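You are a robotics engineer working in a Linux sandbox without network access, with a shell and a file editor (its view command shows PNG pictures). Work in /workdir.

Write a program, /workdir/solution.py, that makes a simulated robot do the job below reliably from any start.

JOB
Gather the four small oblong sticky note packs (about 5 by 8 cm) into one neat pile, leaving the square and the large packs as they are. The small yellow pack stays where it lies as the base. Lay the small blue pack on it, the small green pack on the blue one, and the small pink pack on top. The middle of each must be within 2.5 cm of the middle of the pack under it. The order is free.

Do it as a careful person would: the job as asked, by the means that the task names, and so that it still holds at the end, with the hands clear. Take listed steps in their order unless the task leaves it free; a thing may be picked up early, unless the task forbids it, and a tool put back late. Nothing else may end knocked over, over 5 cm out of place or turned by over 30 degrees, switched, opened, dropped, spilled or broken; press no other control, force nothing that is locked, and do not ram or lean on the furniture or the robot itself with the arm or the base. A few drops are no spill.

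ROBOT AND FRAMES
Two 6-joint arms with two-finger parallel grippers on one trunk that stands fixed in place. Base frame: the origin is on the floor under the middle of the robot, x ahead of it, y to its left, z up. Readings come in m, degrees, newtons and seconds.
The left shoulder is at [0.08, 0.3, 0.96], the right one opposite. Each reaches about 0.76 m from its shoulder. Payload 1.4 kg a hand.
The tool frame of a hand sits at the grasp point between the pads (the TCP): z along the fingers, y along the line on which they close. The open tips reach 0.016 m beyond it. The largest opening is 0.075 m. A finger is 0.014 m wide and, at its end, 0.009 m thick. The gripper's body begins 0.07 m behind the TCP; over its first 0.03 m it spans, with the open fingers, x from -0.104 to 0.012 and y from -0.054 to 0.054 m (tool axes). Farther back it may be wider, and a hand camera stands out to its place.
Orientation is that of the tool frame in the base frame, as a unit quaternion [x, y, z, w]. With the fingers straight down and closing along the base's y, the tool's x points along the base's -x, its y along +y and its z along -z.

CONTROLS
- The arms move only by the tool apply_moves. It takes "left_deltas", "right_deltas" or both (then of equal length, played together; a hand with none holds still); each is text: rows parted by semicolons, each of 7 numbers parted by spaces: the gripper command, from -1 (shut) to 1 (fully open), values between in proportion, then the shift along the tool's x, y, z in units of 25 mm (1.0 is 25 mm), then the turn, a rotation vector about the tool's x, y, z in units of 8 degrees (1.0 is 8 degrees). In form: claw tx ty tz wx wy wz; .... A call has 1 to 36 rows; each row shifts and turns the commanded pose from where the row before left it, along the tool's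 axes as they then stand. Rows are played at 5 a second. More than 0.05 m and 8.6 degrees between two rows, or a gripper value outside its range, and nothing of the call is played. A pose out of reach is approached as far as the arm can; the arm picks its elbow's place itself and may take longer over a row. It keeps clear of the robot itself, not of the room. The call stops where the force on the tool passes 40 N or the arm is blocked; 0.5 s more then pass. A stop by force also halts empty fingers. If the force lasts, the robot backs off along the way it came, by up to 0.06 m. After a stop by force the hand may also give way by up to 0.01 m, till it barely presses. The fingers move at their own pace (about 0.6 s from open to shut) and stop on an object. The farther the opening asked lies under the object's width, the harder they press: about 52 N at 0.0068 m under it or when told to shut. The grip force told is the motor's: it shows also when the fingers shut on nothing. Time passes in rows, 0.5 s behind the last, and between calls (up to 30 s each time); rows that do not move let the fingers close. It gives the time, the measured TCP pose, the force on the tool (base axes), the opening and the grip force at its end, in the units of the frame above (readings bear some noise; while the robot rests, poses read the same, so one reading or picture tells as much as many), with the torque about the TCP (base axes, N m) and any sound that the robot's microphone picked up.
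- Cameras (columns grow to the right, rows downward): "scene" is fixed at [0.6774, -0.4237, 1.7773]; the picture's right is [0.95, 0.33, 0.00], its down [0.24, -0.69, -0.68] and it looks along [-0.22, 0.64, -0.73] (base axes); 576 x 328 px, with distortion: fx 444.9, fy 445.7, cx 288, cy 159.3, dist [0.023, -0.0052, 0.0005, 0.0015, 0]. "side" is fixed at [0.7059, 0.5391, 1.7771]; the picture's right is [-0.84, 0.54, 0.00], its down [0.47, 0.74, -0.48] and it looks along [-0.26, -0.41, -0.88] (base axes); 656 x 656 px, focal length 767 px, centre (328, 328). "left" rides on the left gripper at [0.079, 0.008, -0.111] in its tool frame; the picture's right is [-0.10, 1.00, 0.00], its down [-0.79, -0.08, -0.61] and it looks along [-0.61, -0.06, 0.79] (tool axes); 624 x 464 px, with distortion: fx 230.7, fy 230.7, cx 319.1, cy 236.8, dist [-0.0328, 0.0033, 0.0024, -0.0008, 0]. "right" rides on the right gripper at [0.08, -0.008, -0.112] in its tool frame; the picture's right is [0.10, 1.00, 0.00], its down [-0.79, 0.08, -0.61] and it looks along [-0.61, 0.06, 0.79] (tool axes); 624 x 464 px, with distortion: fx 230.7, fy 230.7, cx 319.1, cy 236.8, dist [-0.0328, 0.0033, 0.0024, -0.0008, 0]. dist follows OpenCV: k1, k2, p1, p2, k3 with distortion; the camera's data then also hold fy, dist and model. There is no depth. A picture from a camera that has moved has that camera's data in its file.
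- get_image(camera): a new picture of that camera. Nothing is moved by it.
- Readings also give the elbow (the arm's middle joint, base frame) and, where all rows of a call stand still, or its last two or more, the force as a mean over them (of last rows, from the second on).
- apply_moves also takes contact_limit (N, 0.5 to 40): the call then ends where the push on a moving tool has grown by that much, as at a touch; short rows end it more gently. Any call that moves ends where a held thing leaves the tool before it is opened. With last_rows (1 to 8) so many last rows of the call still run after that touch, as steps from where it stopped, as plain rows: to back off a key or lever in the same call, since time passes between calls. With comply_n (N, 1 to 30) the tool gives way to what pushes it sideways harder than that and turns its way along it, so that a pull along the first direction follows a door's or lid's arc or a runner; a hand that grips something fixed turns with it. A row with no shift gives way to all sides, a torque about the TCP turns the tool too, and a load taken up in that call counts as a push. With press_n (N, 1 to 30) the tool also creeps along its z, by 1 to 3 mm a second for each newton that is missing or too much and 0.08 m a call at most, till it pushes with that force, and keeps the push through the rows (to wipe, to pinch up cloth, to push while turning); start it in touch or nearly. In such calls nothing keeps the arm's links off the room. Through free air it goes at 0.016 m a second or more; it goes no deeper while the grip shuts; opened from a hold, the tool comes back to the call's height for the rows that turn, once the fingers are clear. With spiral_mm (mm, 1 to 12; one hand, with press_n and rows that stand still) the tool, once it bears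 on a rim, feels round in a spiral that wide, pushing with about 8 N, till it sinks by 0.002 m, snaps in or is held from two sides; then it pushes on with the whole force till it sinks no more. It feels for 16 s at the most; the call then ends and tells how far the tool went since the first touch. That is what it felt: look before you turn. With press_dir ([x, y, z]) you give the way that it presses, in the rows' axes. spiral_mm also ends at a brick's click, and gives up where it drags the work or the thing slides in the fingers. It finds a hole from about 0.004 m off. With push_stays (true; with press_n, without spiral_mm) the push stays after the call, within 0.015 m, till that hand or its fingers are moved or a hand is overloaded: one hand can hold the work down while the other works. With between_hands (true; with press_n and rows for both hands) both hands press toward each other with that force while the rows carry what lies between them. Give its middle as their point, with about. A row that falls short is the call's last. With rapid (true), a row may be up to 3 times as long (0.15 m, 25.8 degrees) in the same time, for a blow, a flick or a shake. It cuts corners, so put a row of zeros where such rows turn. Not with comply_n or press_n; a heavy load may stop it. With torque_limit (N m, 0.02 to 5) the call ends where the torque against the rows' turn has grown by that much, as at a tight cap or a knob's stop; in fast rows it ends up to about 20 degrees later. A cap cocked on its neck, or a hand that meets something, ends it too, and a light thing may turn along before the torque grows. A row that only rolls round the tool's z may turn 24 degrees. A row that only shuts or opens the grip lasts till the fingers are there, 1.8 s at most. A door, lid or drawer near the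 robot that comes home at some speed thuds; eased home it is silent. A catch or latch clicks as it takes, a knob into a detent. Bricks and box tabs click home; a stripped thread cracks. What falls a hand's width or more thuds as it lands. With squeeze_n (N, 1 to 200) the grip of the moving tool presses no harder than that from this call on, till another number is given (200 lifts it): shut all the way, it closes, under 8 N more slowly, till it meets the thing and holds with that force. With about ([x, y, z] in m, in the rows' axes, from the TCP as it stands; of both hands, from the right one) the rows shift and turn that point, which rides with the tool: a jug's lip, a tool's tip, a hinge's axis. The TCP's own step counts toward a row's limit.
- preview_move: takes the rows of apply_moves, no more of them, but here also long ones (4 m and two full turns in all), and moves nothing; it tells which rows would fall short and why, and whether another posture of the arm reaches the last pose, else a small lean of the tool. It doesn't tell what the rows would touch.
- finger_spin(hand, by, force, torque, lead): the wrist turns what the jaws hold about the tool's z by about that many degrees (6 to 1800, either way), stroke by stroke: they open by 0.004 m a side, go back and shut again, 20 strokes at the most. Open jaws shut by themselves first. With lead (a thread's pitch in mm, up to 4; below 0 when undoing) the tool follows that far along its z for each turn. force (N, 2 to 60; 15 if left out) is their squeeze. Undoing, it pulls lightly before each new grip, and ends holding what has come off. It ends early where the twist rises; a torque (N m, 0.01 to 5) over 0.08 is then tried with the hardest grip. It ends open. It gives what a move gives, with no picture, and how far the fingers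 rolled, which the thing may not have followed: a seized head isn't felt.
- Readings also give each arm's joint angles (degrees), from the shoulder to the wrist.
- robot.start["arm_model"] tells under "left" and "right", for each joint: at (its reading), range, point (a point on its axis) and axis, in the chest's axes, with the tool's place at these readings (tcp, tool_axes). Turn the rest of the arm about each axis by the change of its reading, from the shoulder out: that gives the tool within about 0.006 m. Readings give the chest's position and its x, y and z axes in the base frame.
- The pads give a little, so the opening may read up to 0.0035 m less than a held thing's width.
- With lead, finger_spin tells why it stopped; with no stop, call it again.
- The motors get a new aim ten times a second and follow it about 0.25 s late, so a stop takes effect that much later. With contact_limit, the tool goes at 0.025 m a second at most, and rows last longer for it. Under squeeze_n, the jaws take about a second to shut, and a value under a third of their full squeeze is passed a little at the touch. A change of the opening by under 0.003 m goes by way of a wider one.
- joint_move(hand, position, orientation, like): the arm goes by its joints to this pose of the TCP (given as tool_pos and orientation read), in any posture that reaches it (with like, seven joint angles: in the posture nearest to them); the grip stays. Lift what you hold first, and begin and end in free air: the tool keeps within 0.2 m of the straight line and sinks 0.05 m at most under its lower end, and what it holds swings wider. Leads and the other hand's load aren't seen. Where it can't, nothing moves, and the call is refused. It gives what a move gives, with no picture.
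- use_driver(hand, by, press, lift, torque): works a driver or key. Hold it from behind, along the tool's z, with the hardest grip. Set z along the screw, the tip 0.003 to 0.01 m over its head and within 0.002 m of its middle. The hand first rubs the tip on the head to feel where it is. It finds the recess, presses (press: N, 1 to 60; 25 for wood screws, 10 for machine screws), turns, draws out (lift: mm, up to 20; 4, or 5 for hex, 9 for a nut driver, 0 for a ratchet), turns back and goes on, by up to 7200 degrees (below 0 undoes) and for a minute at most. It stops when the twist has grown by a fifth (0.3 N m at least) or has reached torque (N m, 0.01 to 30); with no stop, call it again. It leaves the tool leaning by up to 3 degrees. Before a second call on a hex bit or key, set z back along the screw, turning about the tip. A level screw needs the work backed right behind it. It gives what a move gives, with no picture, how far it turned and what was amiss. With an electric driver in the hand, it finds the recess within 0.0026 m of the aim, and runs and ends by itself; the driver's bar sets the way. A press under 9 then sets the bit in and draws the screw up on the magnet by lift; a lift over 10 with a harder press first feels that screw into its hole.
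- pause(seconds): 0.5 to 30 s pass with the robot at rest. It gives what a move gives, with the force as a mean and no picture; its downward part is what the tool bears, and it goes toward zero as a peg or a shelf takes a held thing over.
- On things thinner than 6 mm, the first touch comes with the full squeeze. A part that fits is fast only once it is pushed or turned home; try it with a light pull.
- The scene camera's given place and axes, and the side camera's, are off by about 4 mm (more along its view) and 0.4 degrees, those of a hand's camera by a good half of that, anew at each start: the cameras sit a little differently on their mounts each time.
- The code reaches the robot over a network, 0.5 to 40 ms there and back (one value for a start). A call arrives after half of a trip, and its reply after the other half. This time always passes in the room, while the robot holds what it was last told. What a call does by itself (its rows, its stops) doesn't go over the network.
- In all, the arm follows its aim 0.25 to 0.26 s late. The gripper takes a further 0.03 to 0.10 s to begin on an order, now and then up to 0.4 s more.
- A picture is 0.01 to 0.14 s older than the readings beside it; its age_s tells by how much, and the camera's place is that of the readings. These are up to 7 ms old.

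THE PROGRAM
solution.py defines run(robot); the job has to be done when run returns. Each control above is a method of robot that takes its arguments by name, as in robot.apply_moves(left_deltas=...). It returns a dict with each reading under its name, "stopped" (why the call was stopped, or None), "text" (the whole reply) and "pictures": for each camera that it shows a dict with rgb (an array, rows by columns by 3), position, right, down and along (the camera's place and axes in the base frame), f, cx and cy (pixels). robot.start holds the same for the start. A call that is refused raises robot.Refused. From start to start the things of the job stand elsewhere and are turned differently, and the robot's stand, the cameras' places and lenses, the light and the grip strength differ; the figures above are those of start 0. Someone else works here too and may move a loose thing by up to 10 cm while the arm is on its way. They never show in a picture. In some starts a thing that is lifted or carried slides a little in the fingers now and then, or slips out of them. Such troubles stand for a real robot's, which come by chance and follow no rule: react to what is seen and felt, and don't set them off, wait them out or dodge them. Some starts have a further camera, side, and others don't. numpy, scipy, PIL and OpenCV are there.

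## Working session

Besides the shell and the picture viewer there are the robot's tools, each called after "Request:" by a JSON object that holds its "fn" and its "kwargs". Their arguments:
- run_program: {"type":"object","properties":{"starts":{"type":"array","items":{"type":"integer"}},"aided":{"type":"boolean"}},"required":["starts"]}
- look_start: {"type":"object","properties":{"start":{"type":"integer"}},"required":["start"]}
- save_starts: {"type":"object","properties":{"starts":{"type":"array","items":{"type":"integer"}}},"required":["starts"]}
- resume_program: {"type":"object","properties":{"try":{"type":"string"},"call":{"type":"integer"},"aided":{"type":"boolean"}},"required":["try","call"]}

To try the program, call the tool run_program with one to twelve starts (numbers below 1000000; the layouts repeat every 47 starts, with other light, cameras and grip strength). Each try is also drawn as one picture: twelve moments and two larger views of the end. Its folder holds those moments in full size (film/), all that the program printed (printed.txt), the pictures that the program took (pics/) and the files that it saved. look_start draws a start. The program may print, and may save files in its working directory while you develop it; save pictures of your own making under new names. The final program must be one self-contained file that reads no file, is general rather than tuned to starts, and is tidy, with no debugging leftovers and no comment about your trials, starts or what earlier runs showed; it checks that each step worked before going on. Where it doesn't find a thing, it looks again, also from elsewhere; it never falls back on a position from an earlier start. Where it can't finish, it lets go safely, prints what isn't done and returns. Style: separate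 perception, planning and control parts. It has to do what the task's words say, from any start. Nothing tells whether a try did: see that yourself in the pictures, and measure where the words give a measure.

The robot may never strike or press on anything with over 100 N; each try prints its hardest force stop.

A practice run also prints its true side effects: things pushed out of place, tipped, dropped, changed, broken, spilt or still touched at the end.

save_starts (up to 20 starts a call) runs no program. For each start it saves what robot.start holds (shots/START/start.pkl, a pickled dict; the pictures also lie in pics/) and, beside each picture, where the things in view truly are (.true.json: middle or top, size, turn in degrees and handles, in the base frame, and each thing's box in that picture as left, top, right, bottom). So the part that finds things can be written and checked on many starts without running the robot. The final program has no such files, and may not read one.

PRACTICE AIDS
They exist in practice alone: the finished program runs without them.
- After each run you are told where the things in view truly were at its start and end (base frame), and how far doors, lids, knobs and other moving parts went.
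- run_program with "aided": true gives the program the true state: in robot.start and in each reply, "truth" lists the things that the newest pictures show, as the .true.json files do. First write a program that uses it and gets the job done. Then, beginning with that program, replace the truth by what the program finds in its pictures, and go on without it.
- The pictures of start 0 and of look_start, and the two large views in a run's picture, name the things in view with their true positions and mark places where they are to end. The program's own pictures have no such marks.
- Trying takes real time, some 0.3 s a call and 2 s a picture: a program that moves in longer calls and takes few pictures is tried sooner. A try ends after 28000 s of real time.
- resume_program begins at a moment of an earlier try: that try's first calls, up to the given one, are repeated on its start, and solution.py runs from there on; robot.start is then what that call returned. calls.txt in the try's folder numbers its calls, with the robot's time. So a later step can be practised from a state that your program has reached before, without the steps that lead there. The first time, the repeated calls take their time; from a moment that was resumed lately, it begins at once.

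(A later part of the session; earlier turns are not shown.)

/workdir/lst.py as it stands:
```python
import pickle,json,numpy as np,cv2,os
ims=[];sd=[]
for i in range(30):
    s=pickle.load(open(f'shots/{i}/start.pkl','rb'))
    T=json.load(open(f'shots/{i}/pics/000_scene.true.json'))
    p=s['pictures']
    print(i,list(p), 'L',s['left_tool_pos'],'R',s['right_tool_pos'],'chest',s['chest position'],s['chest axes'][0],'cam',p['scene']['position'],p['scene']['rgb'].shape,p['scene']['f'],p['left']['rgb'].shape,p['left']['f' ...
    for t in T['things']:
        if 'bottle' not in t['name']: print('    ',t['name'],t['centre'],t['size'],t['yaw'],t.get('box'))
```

```bash
cd /workdir; sed -i 's/range(30)/range(30,50)/' lst.py; python lst.py | grep -v -e mask -e lid -e large
cat > mont.py <<'E'
import pickle,json,numpy as np,cv2,sys
cam=sys.argv[1]; ids=[int(a) for a in sys.argv[3:]]; nc=int(sys.argv[2])
ims=[]
for i in ids:
    s=pickle.load(open(f'shots/{i}/start.pkl','rb'))
    if cam not in s['pictures']: continue
    im=s['pictures'][cam]['rgb'][...,::-1].copy()
    cv2.putText(im,str(i),(5,20),0,0.7,(0,255,255),2)
    ims.append(im)
while len(ims)%nc: ims.append(ims[0]*0)
cv2.imwrite(f'm_{cam}.png',np.vstack([np.hstack(ims[k:k+nc]) for k in range(0,len(ims),nc)]))
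E
python mont.py scene 3 0 1 2 3 4 5 6 7 8 9 27 28; python mont.py side 3 1 2 3 10 27 28
```

```text
30 ['scene', 'right', 'left', 'side'] L [0.3985, 0.2993, 0.8858] R [0.3973, -0.3001, 0.8844] chest [-0.0002, 0.0, 0.9599] [1.0, 0.0, 0.0] cam [ 0.5649 -0.8295  1.8947] (328, 576, 3) 444.9 (464, 624, 3) 230.7 [0.5195 0.9541 1.8946]
     small sticky note pack [0.651, 0.233, 0.925] [0.079, 0.054, 0.01] -45.0 [319, 176, 348, 197]
     small sticky note pack [0.689, 0.357, 0.925] [0.079, 0.061, 0.01] 83.0 [333, 154, 352, 171]
     small sticky note pack [0.592, 0.037, 0.925] [0.084, 0.054, 0.01] -75.0 [302, 221, 327, 245]
     small sticky note pack [0.594, 0.385, 0.925] [0.079, 0.059, 0.01] -90.0 [306, 149, 324, 164]
31 ['scene', 'right', 'left', 'side'] L [0.3022, 0.3017, 0.8898] R [0.3062, -0.3028, 0.8844] chest [-0.0003, -0.0001, 0.9598] [1.0, 0.0, 0.0] cam [ 0.4276 -0.632   1.5817] (328, 576, 3) 444.9 (464, 624, 3) 230.7 [0.4542 0.9804 1.798 ]
     small sticky note pack [0.476, 0.198, 0.925] [0.079, 0.054, 0.01] 177.0 [303, 200, 338, 218]
     small sticky note pack [0.592, 0.332, 0.925] [0.079, 0.061, 0.01] -82.0 [351, 167, 380, 187]
     small sticky note pack [0.51, 0.098, 0.925] [0.084, 0.054, 0.01] -39.0 [315, 224, 361, 255]
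     small sticky note pack [0.484, 0.324, 0.925] [0.079, 0.059, 0.01] 67.0 [305, 167, 337, 189]
32 ['scene', 'right', 'left', 'side'] L [0.3971, 0.3015, 0.8853] R [0.3057, -0.2998, 0.884] chest [-0.0, -0.0, 0.96] [1.0, 0.0, 0.0] cam [0.52   0.6833 1.7125] (328, 576, 3) 423.2 (464, 624, 3) 230.7 [ 0.6925 -0.5045  1.7127]
     small sticky note pack [0.551, 0.226, 0.925] [0.079, 0.054, 0.01] 177.0 [252, 182, 281, 205]
     small sticky note pack [0.642, 0.382, 0.925] [0.079, 0.061, 0.01] -82.0 [207, 243, 238, 287]
     small sticky note pack [0.577, 0.135, 0.925] [0.084, 0.054, 0.01] 140.0 [239, 143, 282, 177]
     small sticky note pack [0.524, 0.405, 0.925] [0.079, 0.059, 0.01] 92.0 [271, 254, 303, 296]
33 ['scene', 'right', 'left', 'side'] L [0.3072, 0.2979, 0.8847] R [0.3068, -0.2999, 0.8842] chest [-0.0, 0.0001, 0.9597] [1.0, 0.0, 0.0] cam [0.0241 0.6593 1.9941] (328, 576, 3) 444.9 (464, 624, 3) 230.7 [ 0.5876 -0.6942  1.9942]
     small sticky note pack [0.532, 0.186, 0.925] [0.079, 0.054, 0.01] 87.0 [233, 158, 265, 183]
     small sticky note pack [0.592, 0.332, 0.925] [0.079, 0.061, 0.01] -82.0 [178, 180, 214, 211]
     small sticky note pack [0.483, 0.013, 0.925] [0.084, 0.054, 0.01] 58.0 [282, 131, 314, 153]
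     small sticky note pack [0.494, 0.335, 0.925] [0.079, 0.059, 0.01] -90.0 [205, 200, 240, 232]
34 ['scene', 'right', 'left', 'side'] L [0.3068, 0.2998, 0.8846] R [0.3066, -0.3, 0.8847] chest [-0.0001, 0.0001, 0.9601] [1.0, 0.0, 0.0] cam [ 0.4817 -0.472   1.7345] (328, 576, 3) 444.9 (464, 624, 3) 230.7 [0.2037 0.49   1.7343]
     small sticky note pack [0.524, 0.197, 0.925] [0.079, 0.054, 0.01] -7.0 [322, 192, 359, 216]
     small sticky note pack [0.58, 0.322, 0.925] [0.079, 0.061, 0.01] 93.0 [352, 155, 376, 180]
     small sticky note pack [0.495, 0.085, 0.925] [0.084, 0.054, 0.01] 84.0 [310, 224, 340, 262]
     small sticky note pack [0.494, 0.335, 0.925] [0.079, 0.059, 0.01] -90.0 [319, 149, 343, 174]
35 ['scene', 'right', 'left', 'side'] L [0.3058, 0.2981, 0.8851] R [0.306, -0.3022, 0.8846] chest [-0.0, -0.0001, 0.96] [1.0, 0.0, 0.0] cam [ 0.5618 -0.594   1.6091] (328, 576, 3) 444.9 (464, 624, 3) 230.7 [0.5571 0.6827 1.6088]
     small sticky note pack [0.511, 0.175, 0.925] [0.079, 0.054, 0.01] -159.0 [324, 203, 364, 224]
     small sticky note pack [0.573, 0.34, 0.925] [0.079, 0.061, 0.01] 47.0 [357, 163, 395, 186]
     small sticky note pack [0.482, 0.064, 0.925] [0.084, 0.054, 0.01] -178.0 [301, 234, 344, 259]
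     small sticky note pack [0.477, 0.32, 0.925] [0.079, 0.059, 0.01] 96.0 [325, 163, 349, 185]
36 ['scene', 'right', 'left', 'side'] L [0.3979, 0.3006, 0.8844] R [0.3984, -0.299, 0.8845] chest [-0.0002, 0.0001, 0.9599] [1.0, 0.0, 0.0] cam [ 0.3433 -0.6486  1.5164] (328, 576, 3) 314.3 (464, 624, 3) 230.7 [0.7384 0.7341 1.518 ]
     small sticky note pack [0.614, 0.204, 0.925] [0.079, 0.054, 0.01] -138.0 [296, 124, 323, 140]
     small sticky note pack [0.69, 0.32, 0.925] [0.079, 0.061, 0.01] -102.0 [314, 106, 330, 120]
     small sticky note pack [0.649, 0.084, 0.925] [0.084, 0.054, 0.01] -127.0 [318, 142, 342, 162]
     small sticky note pack [0.586, 0.341, 0.925] [0.079, 0.059, 0.01] -20.0 [281, 107, 304, 119]
37 ['scene', 'right', 'left', 'side'] L [0.3965, 0.2984, 0.8863] R [0.3973, -0.2994, 0.8841] chest [-0.0002, 0.0001, 0.9601] [1.0, 0.0, 0.0] cam [0.2276 0.4446 1.7374] (328, 576, 3) 444.9 (464, 624, 3) 230.7 [ 0.4511 -0.6775  1.5124]
     small sticky note pack [0.59, 0.195, 0.925] [0.079, 0.054, 0.01] -161.0 [224, 164, 271, 201]
     small sticky note pack [0.692, 0.332, 0.925] [0.079, 0.061, 0.01] -82.0 [139, 171, 188, 212]
     small sticky note pack [0.647, 0.097, 0.925] [0.084, 0.054, 0.01] -14.0 [243, 119, 284, 155]
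     small sticky note pack [0.594, 0.335, 0.925] [0.079, 0.059, 0.01] -90.0 [167, 202, 218, 247]
38 ['scene', 'right', 'left', 'side'] L [0.3973, 0.3016, 0.8851] R [0.3969, -0.3025, 0.8844] chest [0.0001, -0.0001, 0.96] [1.0, 0.0, 0.0] cam [ 0.32   -0.4317  1.7348] (328, 576, 3) 444.9 (464, 624, 3) 230.7 [0.1763 0.4167 1.7297]
     small sticky note pack [0.623, 0.171, 0.925] [0.079, 0.054, 0.01] -157.0 [323, 183, 363, 215]
     small sticky note pack [0.692, 0.332, 0.925] [0.079, 0.061, 0.01] -82.0 [331, 134, 363, 160]
     small sticky note pack [0.575, 0.018, 0.925] [0.084, 0.054, 0.01] 84.0 [331, 239, 366, 276]
     small sticky note pack [0.594, 0.335, 0.925] [0.079, 0.059, 0.01] -90.0 [297, 140, 326, 167]
39 ['scene', 'right', 'left', 'side'] L [0.3969, 0.2975, 0.8851] R [0.3063, -0.3001, 0.8847] chest [0.0001, 0.0001, 0.9601] [1.0, 0.0, 0.0] cam [ 0.4584 -0.5653  1.6773] (328, 576, 3) 444.9 (464, 624, 3) 230.7 [0.733  0.5889 1.6771]
     small sticky note pack [0.589, 0.195, 0.925] [0.079, 0.054, 0.01] -100.0 [336, 177, 362, 204]
     small sticky note pack [0.623, 0.336, 0.925] [0.079, 0.061, 0.01] 98.0 [343, 141, 371, 163]
     small sticky note pack [0.539, 0.024, 0.925] [0.084, 0.054, 0.01] 96.0 [317, 230, 348, 265]
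     small sticky note pack [0.544, 0.335, 0.925] [0.079, 0.059, 0.01] -90.0 [317, 141, 341, 163]
40 ['scene', 'right', 'left', 'side'] L [0.3064, 0.3026, 0.885] R [0.3064, -0.2997, 0.8844] chest [-0.0001, 0.0001, 0.96] [1.0, 0.0, 0.0] cam [ 0.3511 -0.6644  1.5277] (328, 576, 3) 319.6 (464, 624, 3) 230.7 [0.2682 0.725  1.5277]
     small sticky note pack [0.544, 0.181, 0.925] [0.079, 0.054, 0.01] -69.0 [311, 129, 337, 147]
     small sticky note pack [0.592, 0.332, 0.925] [0.079, 0.061, 0.01] -82.0 [320, 105, 342, 120]
     small sticky note pack [0.531, 0.084, 0.925] [0.084, 0.054, 0.01] -16.0 [310, 149, 340, 163]
     small sticky note pack [0.496, 0.336, 0.925] [0.079, 0.059, 0.01] -16.0 [291, 107, 315, 120]
41 ['scene', 'right', 'left', 'side'] L [0.3066, 0.3003, 0.8846] R [0.3068, -0.298, 0.8841] chest [-0.0, -0.0001, 0.9602] [1.0, 0.0, 0.0] cam [ 0.4459 -0.8538  1.8539] (328, 576, 3) 444.9 (464, 624, 3) 230.7 [0.4285 0.6627 1.6332]
     small sticky note pack [0.528, 0.191, 0.925] [0.079, 0.054, 0.01] -120.0 [316, 135, 342, 157]
     small sticky note pack [0.584, 0.343, 0.925] [0.079, 0.061, 0.01] -8.0 [332, 109, 357, 125]
     small sticky note pack [0.476, 0.008, 0.925] [0.084, 0.054, 0.01] 117.0 [298, 176, 327, 202]
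     small sticky note pack [0.494, 0.335, 0.925] [0.079, 0.059, 0.01] -90.0 [309, 109, 327, 125]
42 ['scene', 'right', 'left', 'side'] L [0.3995, 0.2991, 0.8852] R [0.3071, -0.3008, 0.8845] chest [-0.0001, -0.0001, 0.96] [1.0, 0.0, 0.0] cam [0.5227 0.7609 1.5614] (328, 576, 3) 425.3 (464, 624, 3) 230.7 [0.5513 1.3723 1.9947]
     small sticky note pack [0.564, 0.184, 0.925] [0.079, 0.054, 0.01] 115.0 [243, 182, 271, 218]
     small sticky note pack [0.642, 0.332, 0.925] [0.079, 0.061, 0.01] -82.0 [198, 242, 233, 286]
     small sticky note pack [0.58, 0.068, 0.925] [0.084, 0.054, 0.01] -24.0 [234, 147, 279, 173]
     small sticky note pack [0.534, 0.346, 0.925] [0.079, 0.059, 0.01] 145.0 [251, 246, 303, 294]
43 ['scene', 'right', 'left', 'side'] L [0.3068, 0.3001, 0.8841] R [0.3084, -0.2991, 0.8848] chest [-0.0001, 0.0001, 0.9599] [1.0, 0.0, 0.0] cam [ 0.1846 -0.9824  1.6462] (328, 576, 3) 444.9 (464, 624, 3) 230.7 [0.0576 0.3823 1.7241]
     small sticky note pack [0.552, 0.179, 0.925] [0.079, 0.054, 0.01] 14.0 [293, 134, 322, 149]
     small sticky note pack [0.627, 0.324, 0.925] [0.079, 0.061, 0.01] -46.0 [304, 110, 331, 125]
     small sticky note pack [0.603, 0.077, 0.925] [0.084, 0.054, 0.01] 27.0 [319, 147, 350, 165]
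     small sticky note pack [0.524, 0.322, 0.925] [0.079, 0.059, 0.01] -77.0 [277, 114, 300, 129]
44 ['scene', 'right', 'left', 'side'] L [0.3989, 0.3013, 0.8852] R [0.3991, -0.3011, 0.8844] chest [0.0001, -0.0002, 0.9601] [1.0, 0.0, 0.0] cam [0.7035 0.5003 1.7541] (328, 576, 3) 364.3 (464, 624, 3) 230.7 [ 0.3736 -0.4235  1.7543]
     small sticky note pack [0.642, 0.183, 0.925] [0.079, 0.054, 0.01] 83.0 [221, 199, 253, 237]
     small sticky note pack [0.692, 0.332, 0.925] [0.079, 0.061, 0.01] -82.0 [229, 263, 270, 308]
     small sticky note pack [0.587, 0.036, 0.925] [0.084, 0.054, 0.01] 83.0 [214, 147, 243, 179]
     small sticky note pack [0.589, 0.33, 0.925] [0.079, 0.059, 0.01] 38.0 [272, 237, 307, 277]
45 ['scene', 'right', 'left', 'side'] L [0.3971, 0.2993, 0.8851] R [0.3069, -0.299, 0.8841] chest [0.0, -0.0, 0.9601] [1.0, 0.0, 0.0] cam [ 0.3702 -0.5776  1.6611] (328, 576, 3) 444.9 (464, 624, 3) 230.7 [0.6153 0.6514 1.6608]
     small sticky note pack [0.544, 0.199, 0.925] [0.079, 0.054, 0.01] -85.0 [295, 197, 326, 224]
     small sticky note pack [0.642, 0.332, 0.925] [0.079, 0.061, 0.01] -82.0 [324, 161, 353, 184]
     small sticky note pack [0.606, 0.093, 0.925] [0.084, 0.054, 0.01] 101.0 [328, 223, 364, 255]
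     small sticky note pack [0.544, 0.335, 0.925] [0.079, 0.059, 0.01] -90.0 [290, 164, 315, 187]
46 ['scene', 'right', 'left', 'side'] L [0.3968, 0.3008, 0.8844] R [0.3962, -0.3029, 0.8845] chest [-0.0, -0.0002, 0.9598] [1.0, 0.0, 0.0] cam [ 0.6949 -0.4536  1.7403] (328, 576, 3) 444.9 (464, 624, 3) 230.7 [0.5834 0.5619 1.7401]
     small sticky note pack [0.582, 0.191, 0.925] [0.079, 0.054, 0.01] 129.0 [297, 182, 332, 215]
     small sticky note pack [0.692, 0.332, 0.925] [0.079, 0.061, 0.01] -82.0 [357, 151, 382, 178]
     small sticky note pack [0.657, 0.082, 0.925] [0.084, 0.054, 0.01] -45.0 [317, 226, 360, 265]
     small sticky note pack [0.583, 0.346, 0.925] [0.079, 0.059, 0.01] -156.0 [309, 143, 345, 163]
47 ['scene', 'right', 'left', 'side'] L [0.3062, 0.2988, 0.8841] R [0.3065, -0.2988, 0.884] chest [0.0001, -0.0001, 0.9598] [1.0, 0.0, 0.0] cam [0.0775 0.464  1.7336] (328, 576, 3) 444.9 (464, 624, 3) 230.7 [ 0.5045 -0.6163  1.6281]
     small sticky note pack [0.531, 0.244, 0.925] [0.079, 0.054, 0.01] 0.0 [217, 158, 259, 187]
     small sticky note pack [0.642, 0.382, 0.925] [0.079, 0.061, 0.01] -82.0 [130, 158, 177, 197]
     small sticky note pack [0.546, 0.113, 0.925] [0.084, 0.054, 0.01] -79.0 [262, 123, 303, 160]
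     small sticky note pack [0.544, 0.385, 0.925] [0.079, 0.059, 0.01] -90.0 [152, 189, 200, 230]
48 ['scene', 'right', 'left', 'side'] L [0.3978, 0.2976, 0.8857] R [0.3961, -0.3016, 0.8844] chest [-0.0001, -0.0, 0.9599] [1.0, 0.0, 0.0] cam [ 0.7511 -0.616   1.5577] (328, 576, 3) 444.9 (464, 624, 3) 230.7 [0.3144 0.6974 1.5575]
     small sticky note pack [0.652, 0.181, 0.925] [0.079, 0.054, 0.01] -96.0 [348, 190, 382, 218]
     small sticky note pack [0.687, 0.336, 0.925] [0.079, 0.061, 0.01] 72.0 [373, 158, 410, 181]
     small sticky note pack [0.579, -0.01, 0.925] [0.084, 0.054, 0.01] -179.0 [283, 239, 333, 269]
     small sticky note pack [0.594, 0.335, 0.925] [0.079, 0.059, 0.01] -90.0 [340, 152, 370, 174]
49 ['scene', 'right', 'left', 'side'] L [0.3972, 0.3, 0.8851] R [0.3059, -0.3001, 0.8843] chest [-0.0001, 0.0, 0.96] [1.0, 0.0, 0.0] cam [ 0.5913 -0.4801  1.7462] (328, 576, 3) 444.9 (464, 624, 3) 230.7 [0.6344 0.7625 2.0243]
     small sticky note pack [0.57, 0.201, 0.925] [0.079, 0.054, 0.01] 75.0 [324, 182, 358, 214]
     small sticky note pack [0.642, 0.303, 0.925] [0.079, 0.061, 0.01] -98.0 [360, 158, 391, 187]
     small sticky note pack [0.533, 0.055, 0.925] [0.084, 0.054, 0.01] 1.0 [294, 232, 336, 260]
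     small sticky note pack [0.544, 0.335, 0.925] [0.079, 0.059, 0.01] -90.0 [325, 144, 352, 169]
```

View /workdir/m_scene.png

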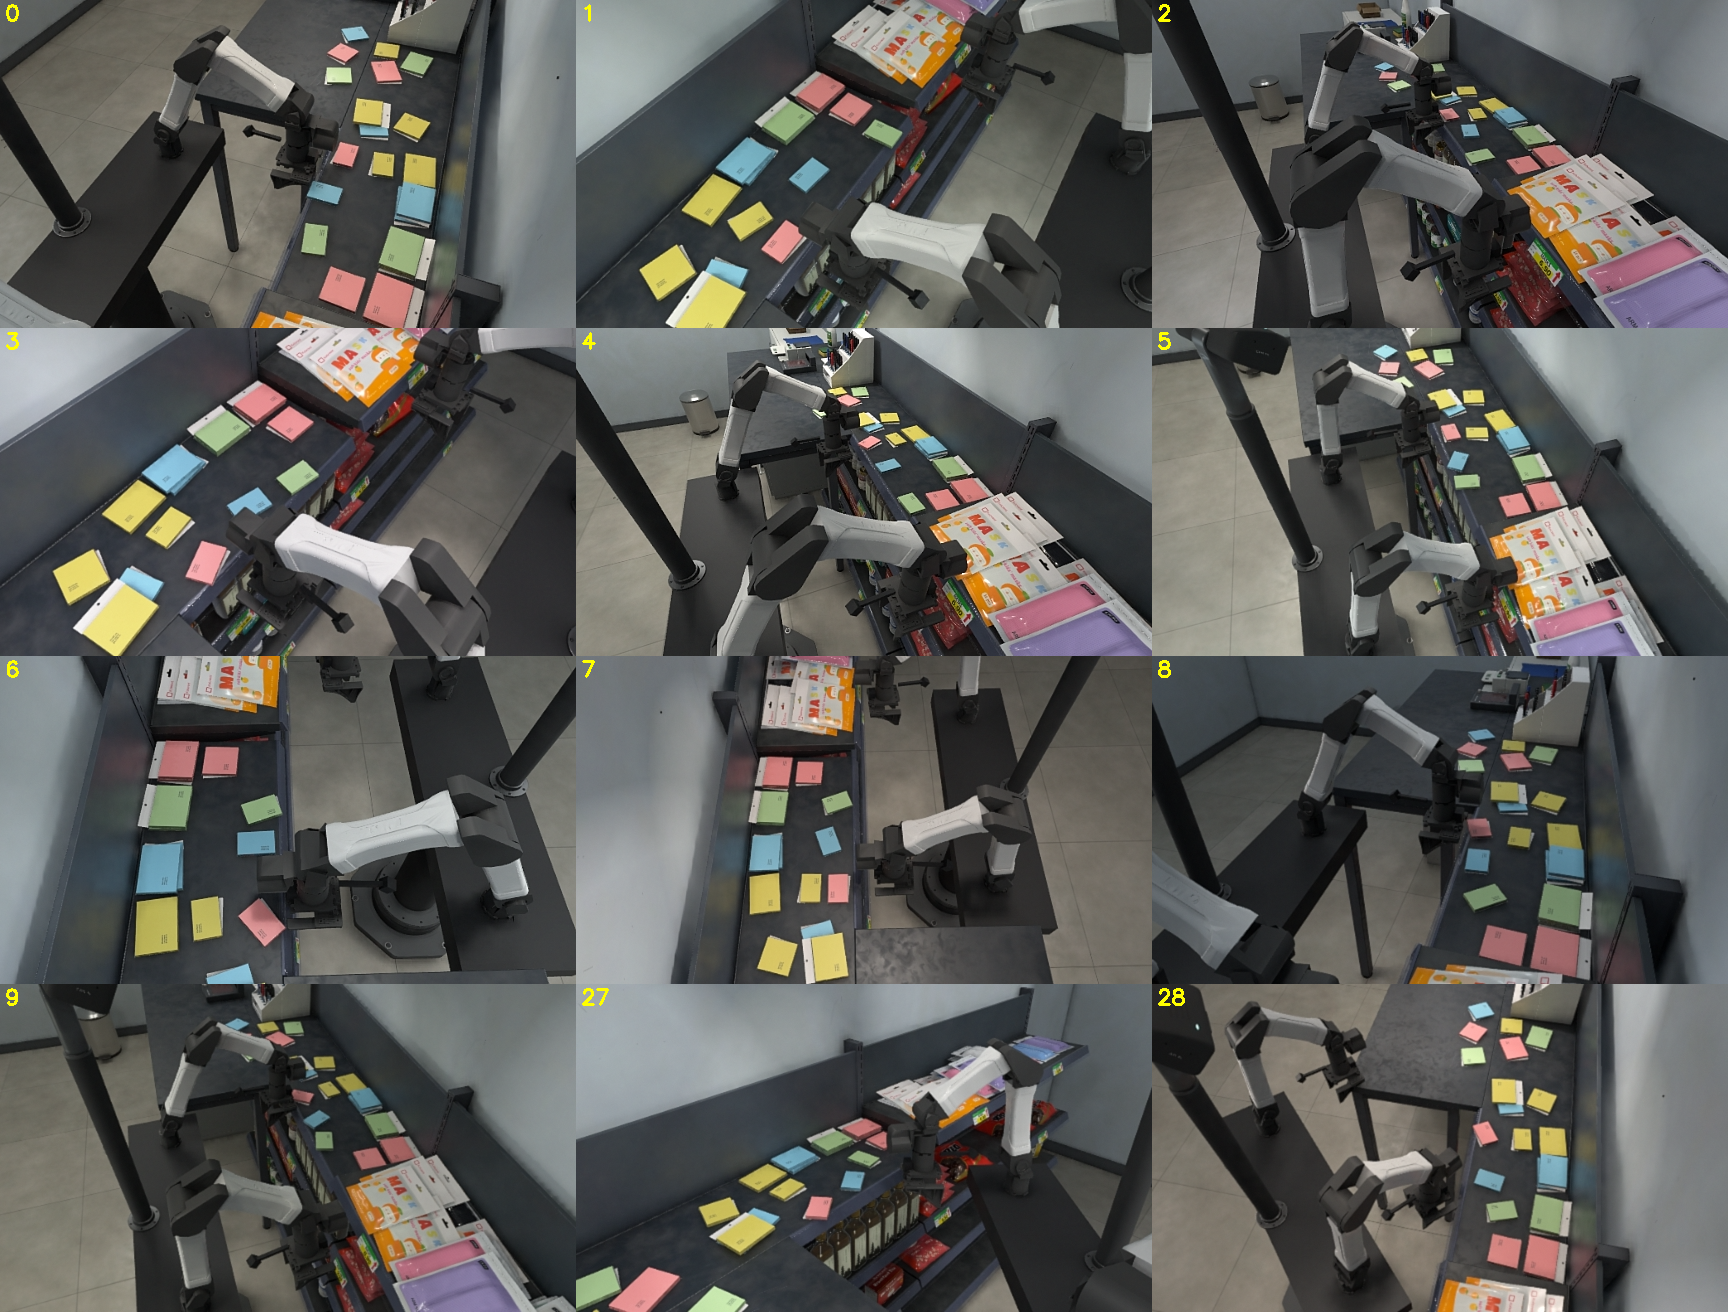

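View /workdir/m_side.png

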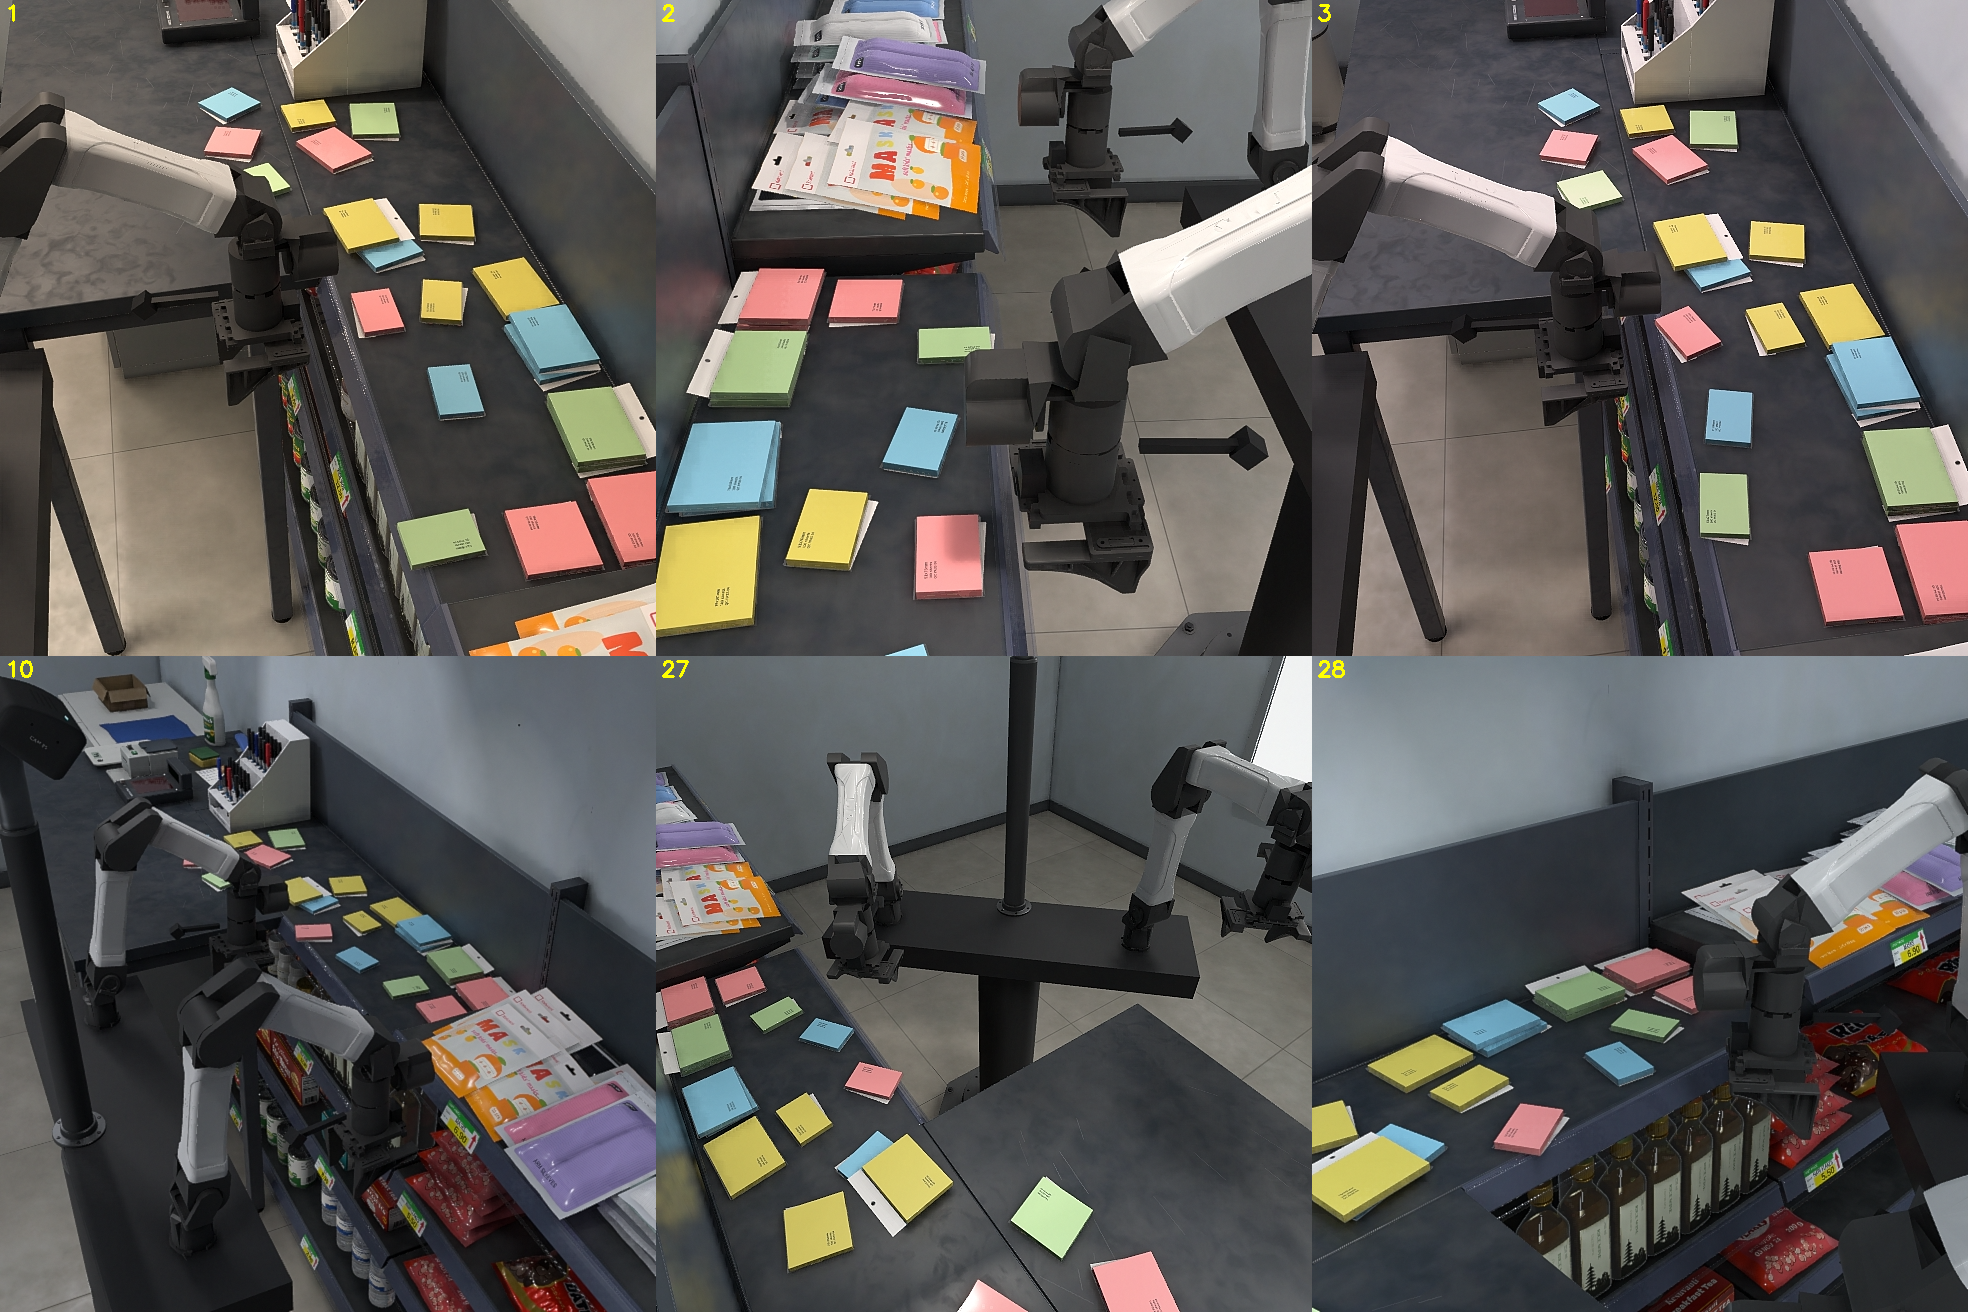

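```bash
cd /workdir; cat > kin.py <<'E'
import numpy as np,pickle,json
from scipy.spatial.transform import Rotation as Rot
L1,L2,L3=0.264,0.2523,0.0739
def toolR(head,tilt):
    # head: forward direction angle, tilt: fingers lean forward
    f=np.array([np.cos(head),np.sin(head),0]);u=np.array([0,0,1.])
    z=np.sin(tilt)*f-np.cos(tilt)*u
    y=np.cross(u,f)
    return np.column_stack([np.cross(y,z),y,z])
def ik(p,R,sy=0.3):
    w=p+R@np.array([-0.0436,0,-0.1665])
    d=w-np.array([0.06,sy,0.96]); a=np.arctan2(d[1],d[0])
    rad=np.array([np.cos(a),np.sin(a),0]);lat=np.array([-np.sin(a),np.cos(a),0]);u=np.array([0,0,1.])
    z=R[:,2]
    q6=np.arcsin(z@lat); beta=np.arctan2(z@rad,-z[2])
    link=np.sin(beta)*rad-np.cos(beta)*u
    x0=-np.cos(beta)*rad-np.sin(beta)*u
    y0=np.cross(z,x0)
    q7=np.arctan2(R[:,0]@y0,R[:,0]@x0)
    e=d-0.02*rad-L3*link
    D=np.linalg.norm(e)
    if D>L1+L2: return None
    bend=np.arccos((D*D-L1*L1-L2*L2)/(2*L1*L2))
    q2=np.arctan2(e@rad,e[2])-np.arctan2(L2*np.sin(bend),L1+L2*np.cos(bend))
    q4=bend+np.radians(13.8)
    q5=np.pi-beta-q2-q4
    return np.degrees([a,q2,q4,q5,q6,q7]),D
def ok(p,R,sy=0.3,Dmax=0.510):
    r=ik(p,R,sy)
    if r is None: return False
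    q,D=r
    return D<=Dmax and abs(q[3])<85 and abs(q[4])<85 and abs(q[5])<115
if __name__=='__main__':
    print(ik(np.array([0.3976,0.2992,0.8852]),toolR(0,0)))
    for zz in (0.936,0.956,0.985):
      print('z',zz)
      for r in np.arange(0.40,0.66,0.02):
        s='%.2f '%r
        for h in range(0,130,10):
            f=[t for t in range(-35,61) if ok(np.array([0.08+r,0.3,zz]),toolR(np.radians(h),np.radians(t)))]
            s+= '%4d:%-4d'%(min(f,key=abs),max(f)) if f else '    -    '
        print(s)
E
python kin.py
```

```text
(array([-0.1202428 , 26.75472642, 93.18549529, 60.05977829,  0.        ,
       -0.1202428 ]), np.float64(0.39735299976452026))
z 0.936
0.40    0:60     0:60     0:60     0:60     0:60     0:60     0:60     0:60     0:60     0:41     0:24     0:17     0:1   
0.42    3:60     3:60     3:60     3:60     2:60     2:60     0:60     0:60     0:60     0:33     0:17     0:12     0:0   
0.44    7:60     7:60     7:60     6:60     6:60     6:60     6:60     6:60     5:60     0:12     0:6      0:6     -1:-1  
0.46   11:60    11:60    11:60    11:60    11:60    11:60    12:60    15:60    27:54      -      -9:-9    -1:-1    -1:-1  
0.48   15:60    15:60    16:60    16:60    17:60    18:60    20:60    25:60      -        -        -     -10:-10   -5:-5  
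0.50   20:60    20:60    20:60    21:60    23:60    25:60    30:60    40:60      -        -        -     -20:-20  -11:-11 
0.52   24:60    24:60    25:60    26:60    28:60    32:60    39:60    56:60      -        -        -        -     -19:-19 
0.54   29:60    29:60    30:60    31:60    34:60    39:60    48:60      -        -        -        -        -     -29:-29 
0.56   33:60    33:60    34:60    36:60    40:60    45:60    56:60      -        -        -        -        -        -    
0.58   37:60    38:60    39:60    41:60    45:60    52:60      -        -        -        -        -        -        -    
0.60   42:60    42:60    44:60    46:60    51:60    59:60      -        -        -        -        -        -        -    
0.62   46:60    47:60    48:60    51:60    57:60      -        -        -        -        -        -        -        -    
0.64   51:60    51:60    53:60    57:60      -        -        -        -        -        -        -        -        -    
z 0.956
0.40    3:60     3:60     3:60     3:60     2:60     2:60     0:60     0:60     0:60     0:30     0:15     0:10     0:1   
0.42    6:60     6:60     6:60     6:60     6:60     6:60     6:60     5:60     5:59     0:9      0:5      0:5      0:0   
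0.44    9:60     9:60     9:60     9:60    10:60    10:60    11:60    14:60    25:52      -      -8:-8    -1:-1    -1:-1  
0.46   13:60    13:60    13:60    14:60    14:60    15:60    17:60    23:60      -        -     -32:-32   -9:-9    -4:-4  
0.48   18:60    18:60    18:60    19:60    20:60    22:60    25:60    33:60      -        -        -     -17:-17   -9:-9  
0.50   22:60    22:60    23:60    24:60    26:60    28:60    34:60    47:60      -        -        -     -28:-28  -15:-15 
0.52   26:60    27:60    27:60    29:60    31:60    35:60    43:60      -        -        -        -        -     -23:-23 
0.54   31:60    31:60    32:60    34:60    37:60    42:60    51:60      -        -        -        -        -     -33:-33 
0.56   35:60    35:60    36:60    38:60    42:60    48:60    59:60      -        -        -        -        -        -    
0.58   39:60    39:60    41:60    43:60    48:60    55:60      -        -        -        -        -        -        -    
0.60   43:60    44:60    45:60    48:60    53:60      -        -        -        -        -        -        -        -    
0.62   48:60    48:60    50:60    53:60    59:60      -        -        -        -        -        -        -        -    
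0.64   52:60    53:60    55:60    59:60      -        -        -        -        -        -        -        -        -    
z 0.985
0.40    7:60     7:60     7:60     8:60     8:60     8:60     9:60    11:60    20:48      -      -6:-6    -1:-1     0:0   
0.42   10:60    10:60    10:60    11:60    11:60    12:60    14:60    18:60      -        -     -21:-21   -7:-7    -3:-3  
0.44   13:60    13:60    13:60    14:60    15:60    16:60    19:60    27:60      -        -        -     -13:-13   -7:-7  
0.46   17:60    17:60    17:60    18:60    19:60    21:60    25:60    36:60      -        -        -     -21:-21  -12:-12 
0.48   21:60    21:60    22:60    23:60    25:60    27:60    32:60    45:60      -        -        -     -29:-29  -17:-17 
0.50   25:60    26:60    26:60    28:60    30:60    34:60    41:60    58:60      -        -        -        -     -22:-22 
0.52   30:60    30:60    31:60    33:60    35:60    40:60    49:60      -        -        -        -        -     -30:-30 
0.54   34:60    34:60    35:60    37:60    41:60    46:60    57:60      -        -        -        -        -        -    
0.56   38:60    38:60    40:60    42:60    46:60    52:60      -        -        -        -        -        -        -    
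0.58   42:60    42:60    44:60    47:60    51:60    58:60      -        -        -        -        -        -        -    
0.60   46:60    47:60    48:60    51:60    56:60      -        -        -        -        -        -        -        -    
0.62   51:60    51:60    53:60    56:60      -        -        -        -        -        -        -        -        -    
0.64   55:60    56:60    58:60      -        -        -        -        -        -        -        -        -        -    
```

```bash
cd /workdir; cat > reach.py <<'E'
from kin import *
names={(0.079,0.054):'blue',(0.079,0.061):'yellow',(0.084,0.054):'green',(0.079,0.059):'pink'}
def truth(i):
    T=json.load(open(f'shots/{i}/pics/000_scene.true.json'))
    return {names[tuple(t['size'][:2])]:t for t in T['things'] if t['name'].startswith('small sticky')}
if __name__=='__main__':
  for i in range(47):
    T=truth(i); s='%2d '%i
    sy=0.3 if T['yellow']['centre'][1]>0 else -0.3
    for c in ('yellow','blue','green','pink'):
        t=T[c]; p=np.array(t['centre']); d=p[:2]-[0.06,sy]; r=np.hypot(*d)-0.02; a=np.degrees(np.arctan2(d[1],d[0]))
        rel=(t['yaw']-a+90)%180-90
        best=None
        for tilt in range(0,61):
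            for h in (t['yaw'],t['yaw']+180):
                th=np.radians(tilt); R=toolR(np.radians(h),th)
                f=np.array([np.cos(np.radians(h)),np.sin(np.radians(h)),0])
                pp=np.array([p[0],p[1],0.92+0.016*np.cos(th)+0.004])-f*0.016*np.sin(th)
                if best is None and ok(pp,R,sy,0.512): best=tilt
        s+=' | %s r%.2f h%4d t%4s'%(c[0],r,rel,best if best is not None else '--')
    print(s)
E
python reach.py
```

```text
 0  | y r0.57 h  89 t  -- | b r0.45 h   6 t   9 | g r0.50 h -57 t  27 | p r0.47 h  80 t  --
 1  | y r0.61 h  68 t  -- | b r0.58 h -84 t  -- | g r0.58 h  31 t  40 | p r0.52 h  86 t  --
 2  | y r0.56 h  81 t  -- | b r0.50 h  85 t  -- | g r0.51 h  28 t  23 | p r0.47 h  85 t  --
 3  | y r0.61 h -84 t  -- | b r0.54 h  85 t  -- | g r0.54 h -76 t  -- | p r0.50 h -71 t  44
 4  | y r0.61 h -84 t  -- | b r0.53 h  17 t  26 | g r0.60 h -55 t  -- | p r0.51 h  22 t  22
 5  | y r0.50 h -16 t  20 | b r0.41 h  68 t   0 | g r0.45 h  13 t   8 | p r0.42 h  85 t   0
 6  | y r0.56 h -85 t  -- | b r0.49 h  15 t  16 | g r0.50 h  41 t  22 | p r0.46 h -54 t  12
 7  | y r0.49 h  84 t  -- | b r0.46 h -58 t  11 | g r0.48 h  47 t  16 | p r0.42 h  85 t   0
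 8  | y r0.55 h  88 t  -- | b r0.47 h -73 t  27 | g r0.55 h  60 t  48 | p r0.45 h -73 t   0
 9  | y r0.56 h -85 t  -- | b r0.48 h  37 t  15 | g r0.50 h -83 t  -- | p r0.46 h -40 t  10
10  | y r0.56 h -85 t  -- | b r0.50 h -63 t  30 | g r0.58 h  16 t  36 | p r0.45 h -24 t   9
11  | y r0.51 h -85 t  -- | b r0.47 h  67 t  20 | g r0.49 h -64 t  24 | p r0.42 h  85 t   0
12  | y r0.55 h  87 t  -- | b r0.46 h -89 t  -- | g r0.55 h  23 t  31 | p r0.44 h  82 t   0
13  | y r0.57 h  89 t  -- | b r0.51 h  69 t  46 | g r0.54 h  18 t  28 | p r0.47 h  80 t  --
14  | y r0.56 h -77 t  -- | b r0.48 h -30 t  16 | g r0.52 h  77 t  -- | p r0.47 h  80 t  --
15  | y r0.56 h -85 t  -- | b r0.54 h  22 t  29 | g r0.50 h  32 t  20 | p r0.47 h  80 t  --
16  | y r0.57 h -84 t  -- | b r0.48 h  69 t  28 | g r0.53 h  48 t  33 | p r0.46 h -10 t  10
17  | y r0.60 h  80 t  -- | b r0.52 h  33 t  25 | g r0.58 h -82 t  -- | p r0.51 h -88 t  --
18  | y r0.51 h -74 t  -- | b r0.40 h  77 t   0 | g r0.48 h -35 t  14 | p r0.42 h  78 t   0
19  | y r0.51 h -85 t  -- | b r0.45 h -18 t   8 | g r0.51 h -53 t  28 | p r0.40 h  29 t   1
20  | y r0.50 h -78 t  -- | b r0.45 h  65 t   0 | g r0.48 h  38 t  15 | p r0.41 h  76 t   0
21  | y r0.51 h -85 t  -- | b r0.45 h -12 t   8 | g r0.48 h -55 t  19 | p r0.41 h -54 t   0
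22  | y r0.61 h -84 t  -- | b r0.53 h  86 t  -- | g r0.56 h  63 t  -- | p r0.50 h  86 t  --
23  | y r0.51 h -85 t  -- | b r0.43 h -71 t   0 | g r0.50 h -63 t  31 | p r0.41 h -39 t   1
24  | y r0.61 h -84 t  -- | b r0.52 h -74 t  -- | g r0.57 h  44 t  43 | p r0.51 h  21 t  21
25  | y r0.51 h  66 t  39 | b r0.46 h -27 t  10 | g r0.49 h  -6 t  16 | p r0.42 h  78 t   0
26  | y r0.55 h -79 t  -- | b r0.49 h -57 t  22 | g r0.52 h -35 t  25 | p r0.47 h  85 t  --
27  | y r0.61 h  45 t  56 | b r0.44 h  74 t   0 | g r0.41 h -27 t   2 | p r0.55 h  66 t  --
28  | y r0.61 h  45 t  56 | b r0.44 h -56 t   7 | g r0.41 h -14 t   3 | p r0.55 h  60 t  51
29  | y r0.54 h  84 t  -- | b r0.50 h -80 t  -- | g r0.50 h -61 t  26 | p r0.45 h  70 t   0
30  | y r0.61 h  77 t  -- | b r0.57 h -38 t  41 | g r0.57 h -48 t  46 | p r0.52 h  80 t  --
31  | y r0.51 h -85 t  -- | b r0.41 h  10 t   2 | g r0.47 h -14 t  13 | p r0.40 h  63 t   0
32  | y r0.57 h  89 t  -- | b r0.48 h   5 t  14 | g r0.52 h -22 t  24 | p r0.46 h  79 t  23
33  | y r0.51 h -85 t  -- | b r0.47 h -79 t  -- | g r0.49 h -87 t  -- | p r0.42 h  85 t   0
34  | y r0.50 h -89 t  -- | b r0.46 h   5 t   9 | g r0.47 h -69 t  18 | p r0.42 h  85 t   0
35  | y r0.49 h  42 t  20 | b r0.45 h  36 t   8 | g r0.46 h  31 t  11 | p r0.40 h -86 t   0
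36  | y r0.61 h  76 t  -- | b r0.54 h  51 t  38 | g r0.61 h  73 t  -- | p r0.51 h -24 t  21
37  | y r0.61 h -84 t  -- | b r0.52 h  30 t  25 | g r0.60 h   5 t  39 | p r0.52 h  86 t  --
38  | y r0.61 h -84 t  -- | b r0.56 h  35 t  35 | g r0.57 h -67 t  -- | p r0.52 h  86 t  --
39  | y r0.54 h -85 t  -- | b r0.52 h -88 t  -- | g r0.53 h -54 t  37 | p r0.47 h  85 t  --
40  | y r0.51 h -85 t  -- | b r0.48 h -55 t  17 | g r0.50 h   8 t  18 | p r0.42 h -20 t   3
41  | y r0.51 h -12 t  20 | b r0.46 h  73 t  18 | g r0.49 h -27 t  17 | p r0.42 h  85 t   0
42  | y r0.56 h -85 t  -- | b r0.50 h -52 t  23 | g r0.55 h   0 t  29 | p r0.46 h -40 t  10
43  | y r0.55 h -48 t  38 | b r0.49 h  27 t  17 | g r0.57 h  49 t  45 | p r0.44 h -79 t   0
44  | y r0.61 h -84 t  -- | b r0.57 h -85 t  -- | g r0.57 h -70 t  -- | p r0.51 h  34 t  23
45  | y r0.56 h -85 t  -- | b r0.47 h -73 t  27 | g r0.56 h -58 t  53 | p r0.47 h  85 t  --
46  | y r0.61 h -84 t  -- | b r0.51 h -39 t  25 | g r0.62 h -24 t  46 | p r0.51 h  18 t  20
```

```bash
cd /workdir; cat > explib.py <<'E'
import numpy as np,pickle,os,sys
from scipy.spatial.transform import Rotation as Rot
def toolR(head,tilt):
    head=np.radians(head);tilt=np.radians(tilt)
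    f=np.array([np.cos(head),np.sin(head),0]);u=np.array([0,0,1.])
    z=np.sin(tilt)*f-np.cos(tilt)*u
    y=np.cross(u,f)
    return np.column_stack([np.cross(y,z),y,z])
LOG=[]
class Arm:
    def __init__(s,robot,side):
        s.r=robot;s.side=side;s.last=robot.start;s.p,s.R=s.meas();s.g=1.0
    def meas(s):
        return np.array(s.last[s.side+'_tool_pos']),Rot.from_quat(s.last[s.side+'_orientation']).as_matrix()
    def rows(s,p,R,step=0.02,astep=6,g=None,n=None):
        if g is not None: s.g=g
        rv=Rot.from_matrix(s.R.T@R).as_rotvec()
        n=n or max(1,int(np.ceil(max(np.linalg.norm(p-s.p)/step,np.degrees(np.linalg.norm(rv))/astep))))
        dp=(p-s.p)/n;out=[]
        for i in range(n):
            out.append([s.g,*(s.R.T@dp/0.025),*(np.degrees(rv/n)/8)])
            s.R=s.R@Rot.from_rotvec(rv/n).as_matrix()
        s.p=np.array(p,float)
        return out
    def play(s,rows,tag='',**kw):
        txt='; '.join(' '.join('%.5f'%v for v in r) for r in rows)
        s.last=s.r.apply_moves(**{s.side+'_deltas':txt},**kw)
        p,R=s.meas()
        print(tag,'t',s.last['time_s'],'cmd',s.p.round(4),'err mm',((p-s.p)*1000).round(1),'rot',np.degrees(Rot.from_matrix(R@s.R.T).as_rotvec()).round(1),'F',s.last[s.side+'_force'],'gap',s.last[s.side+'_finger_gap'],'q',s.last[s.side+'_joint angles'],s.last['stopped'],list(s.last.get('pictures',{})))
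        LOG.append(dict(tag=tag,cp=s.p.copy(),cR=s.R.copy(),**s.last))
        return s.last
    def go(s,p,R,tag='',step=0.02,astep=6,g=None,n=None,**kw):
        return s.play(s.rows(np.array(p,float),R,step,astep,g,n),tag,**kw)
    def pic(s,cam=None,tag=''):
        r=s.r.get_image(camera=cam or s.side);LOG.append(dict(tag=tag,**r));return r
def dump(): pickle.dump(LOG,open('log.pkl','wb'))
E
cat > exp.py <<'E'
def run(robot):
    print(os.getcwd(),[m for m in dir(robot) if not m.startswith('_')])
    a=Arm(robot,'left')
    a.go(a.p+[-0.02,0,0.15],toolR(0,0),'up')
    print(a.last['text'])
    for i in range(2): a.go(a.p,a.R,'still')
    r=a.pic(); print(r.keys(), r['text'])
    for p,h,t in [((0.5,0.25,1.06),0,20),((0.55,0.2,1.04),0,30),((0.58,0.33,1.0),0,35),((0.56,0.33,0.98),40,35),((0.56,0.3,0.98),-40,35),((0.62,0.18,0.99),-10,42),((0.66,0.33,0.99),0,48),((0.55,0.05,1.0),-20,40),((0.45,0.2,1.1),0,10)]:
        a.go(p,toolR(h,t),'go')
        a.go(a.p,a.R,'still')
        a.pic(tag='pic')
    print(robot.preview_move(left_deltas='1 -12 0 0 0 0 0')['text'])
    dump()
E
cat explib.py exp.py > solution.py
```

```text
(no output)
```

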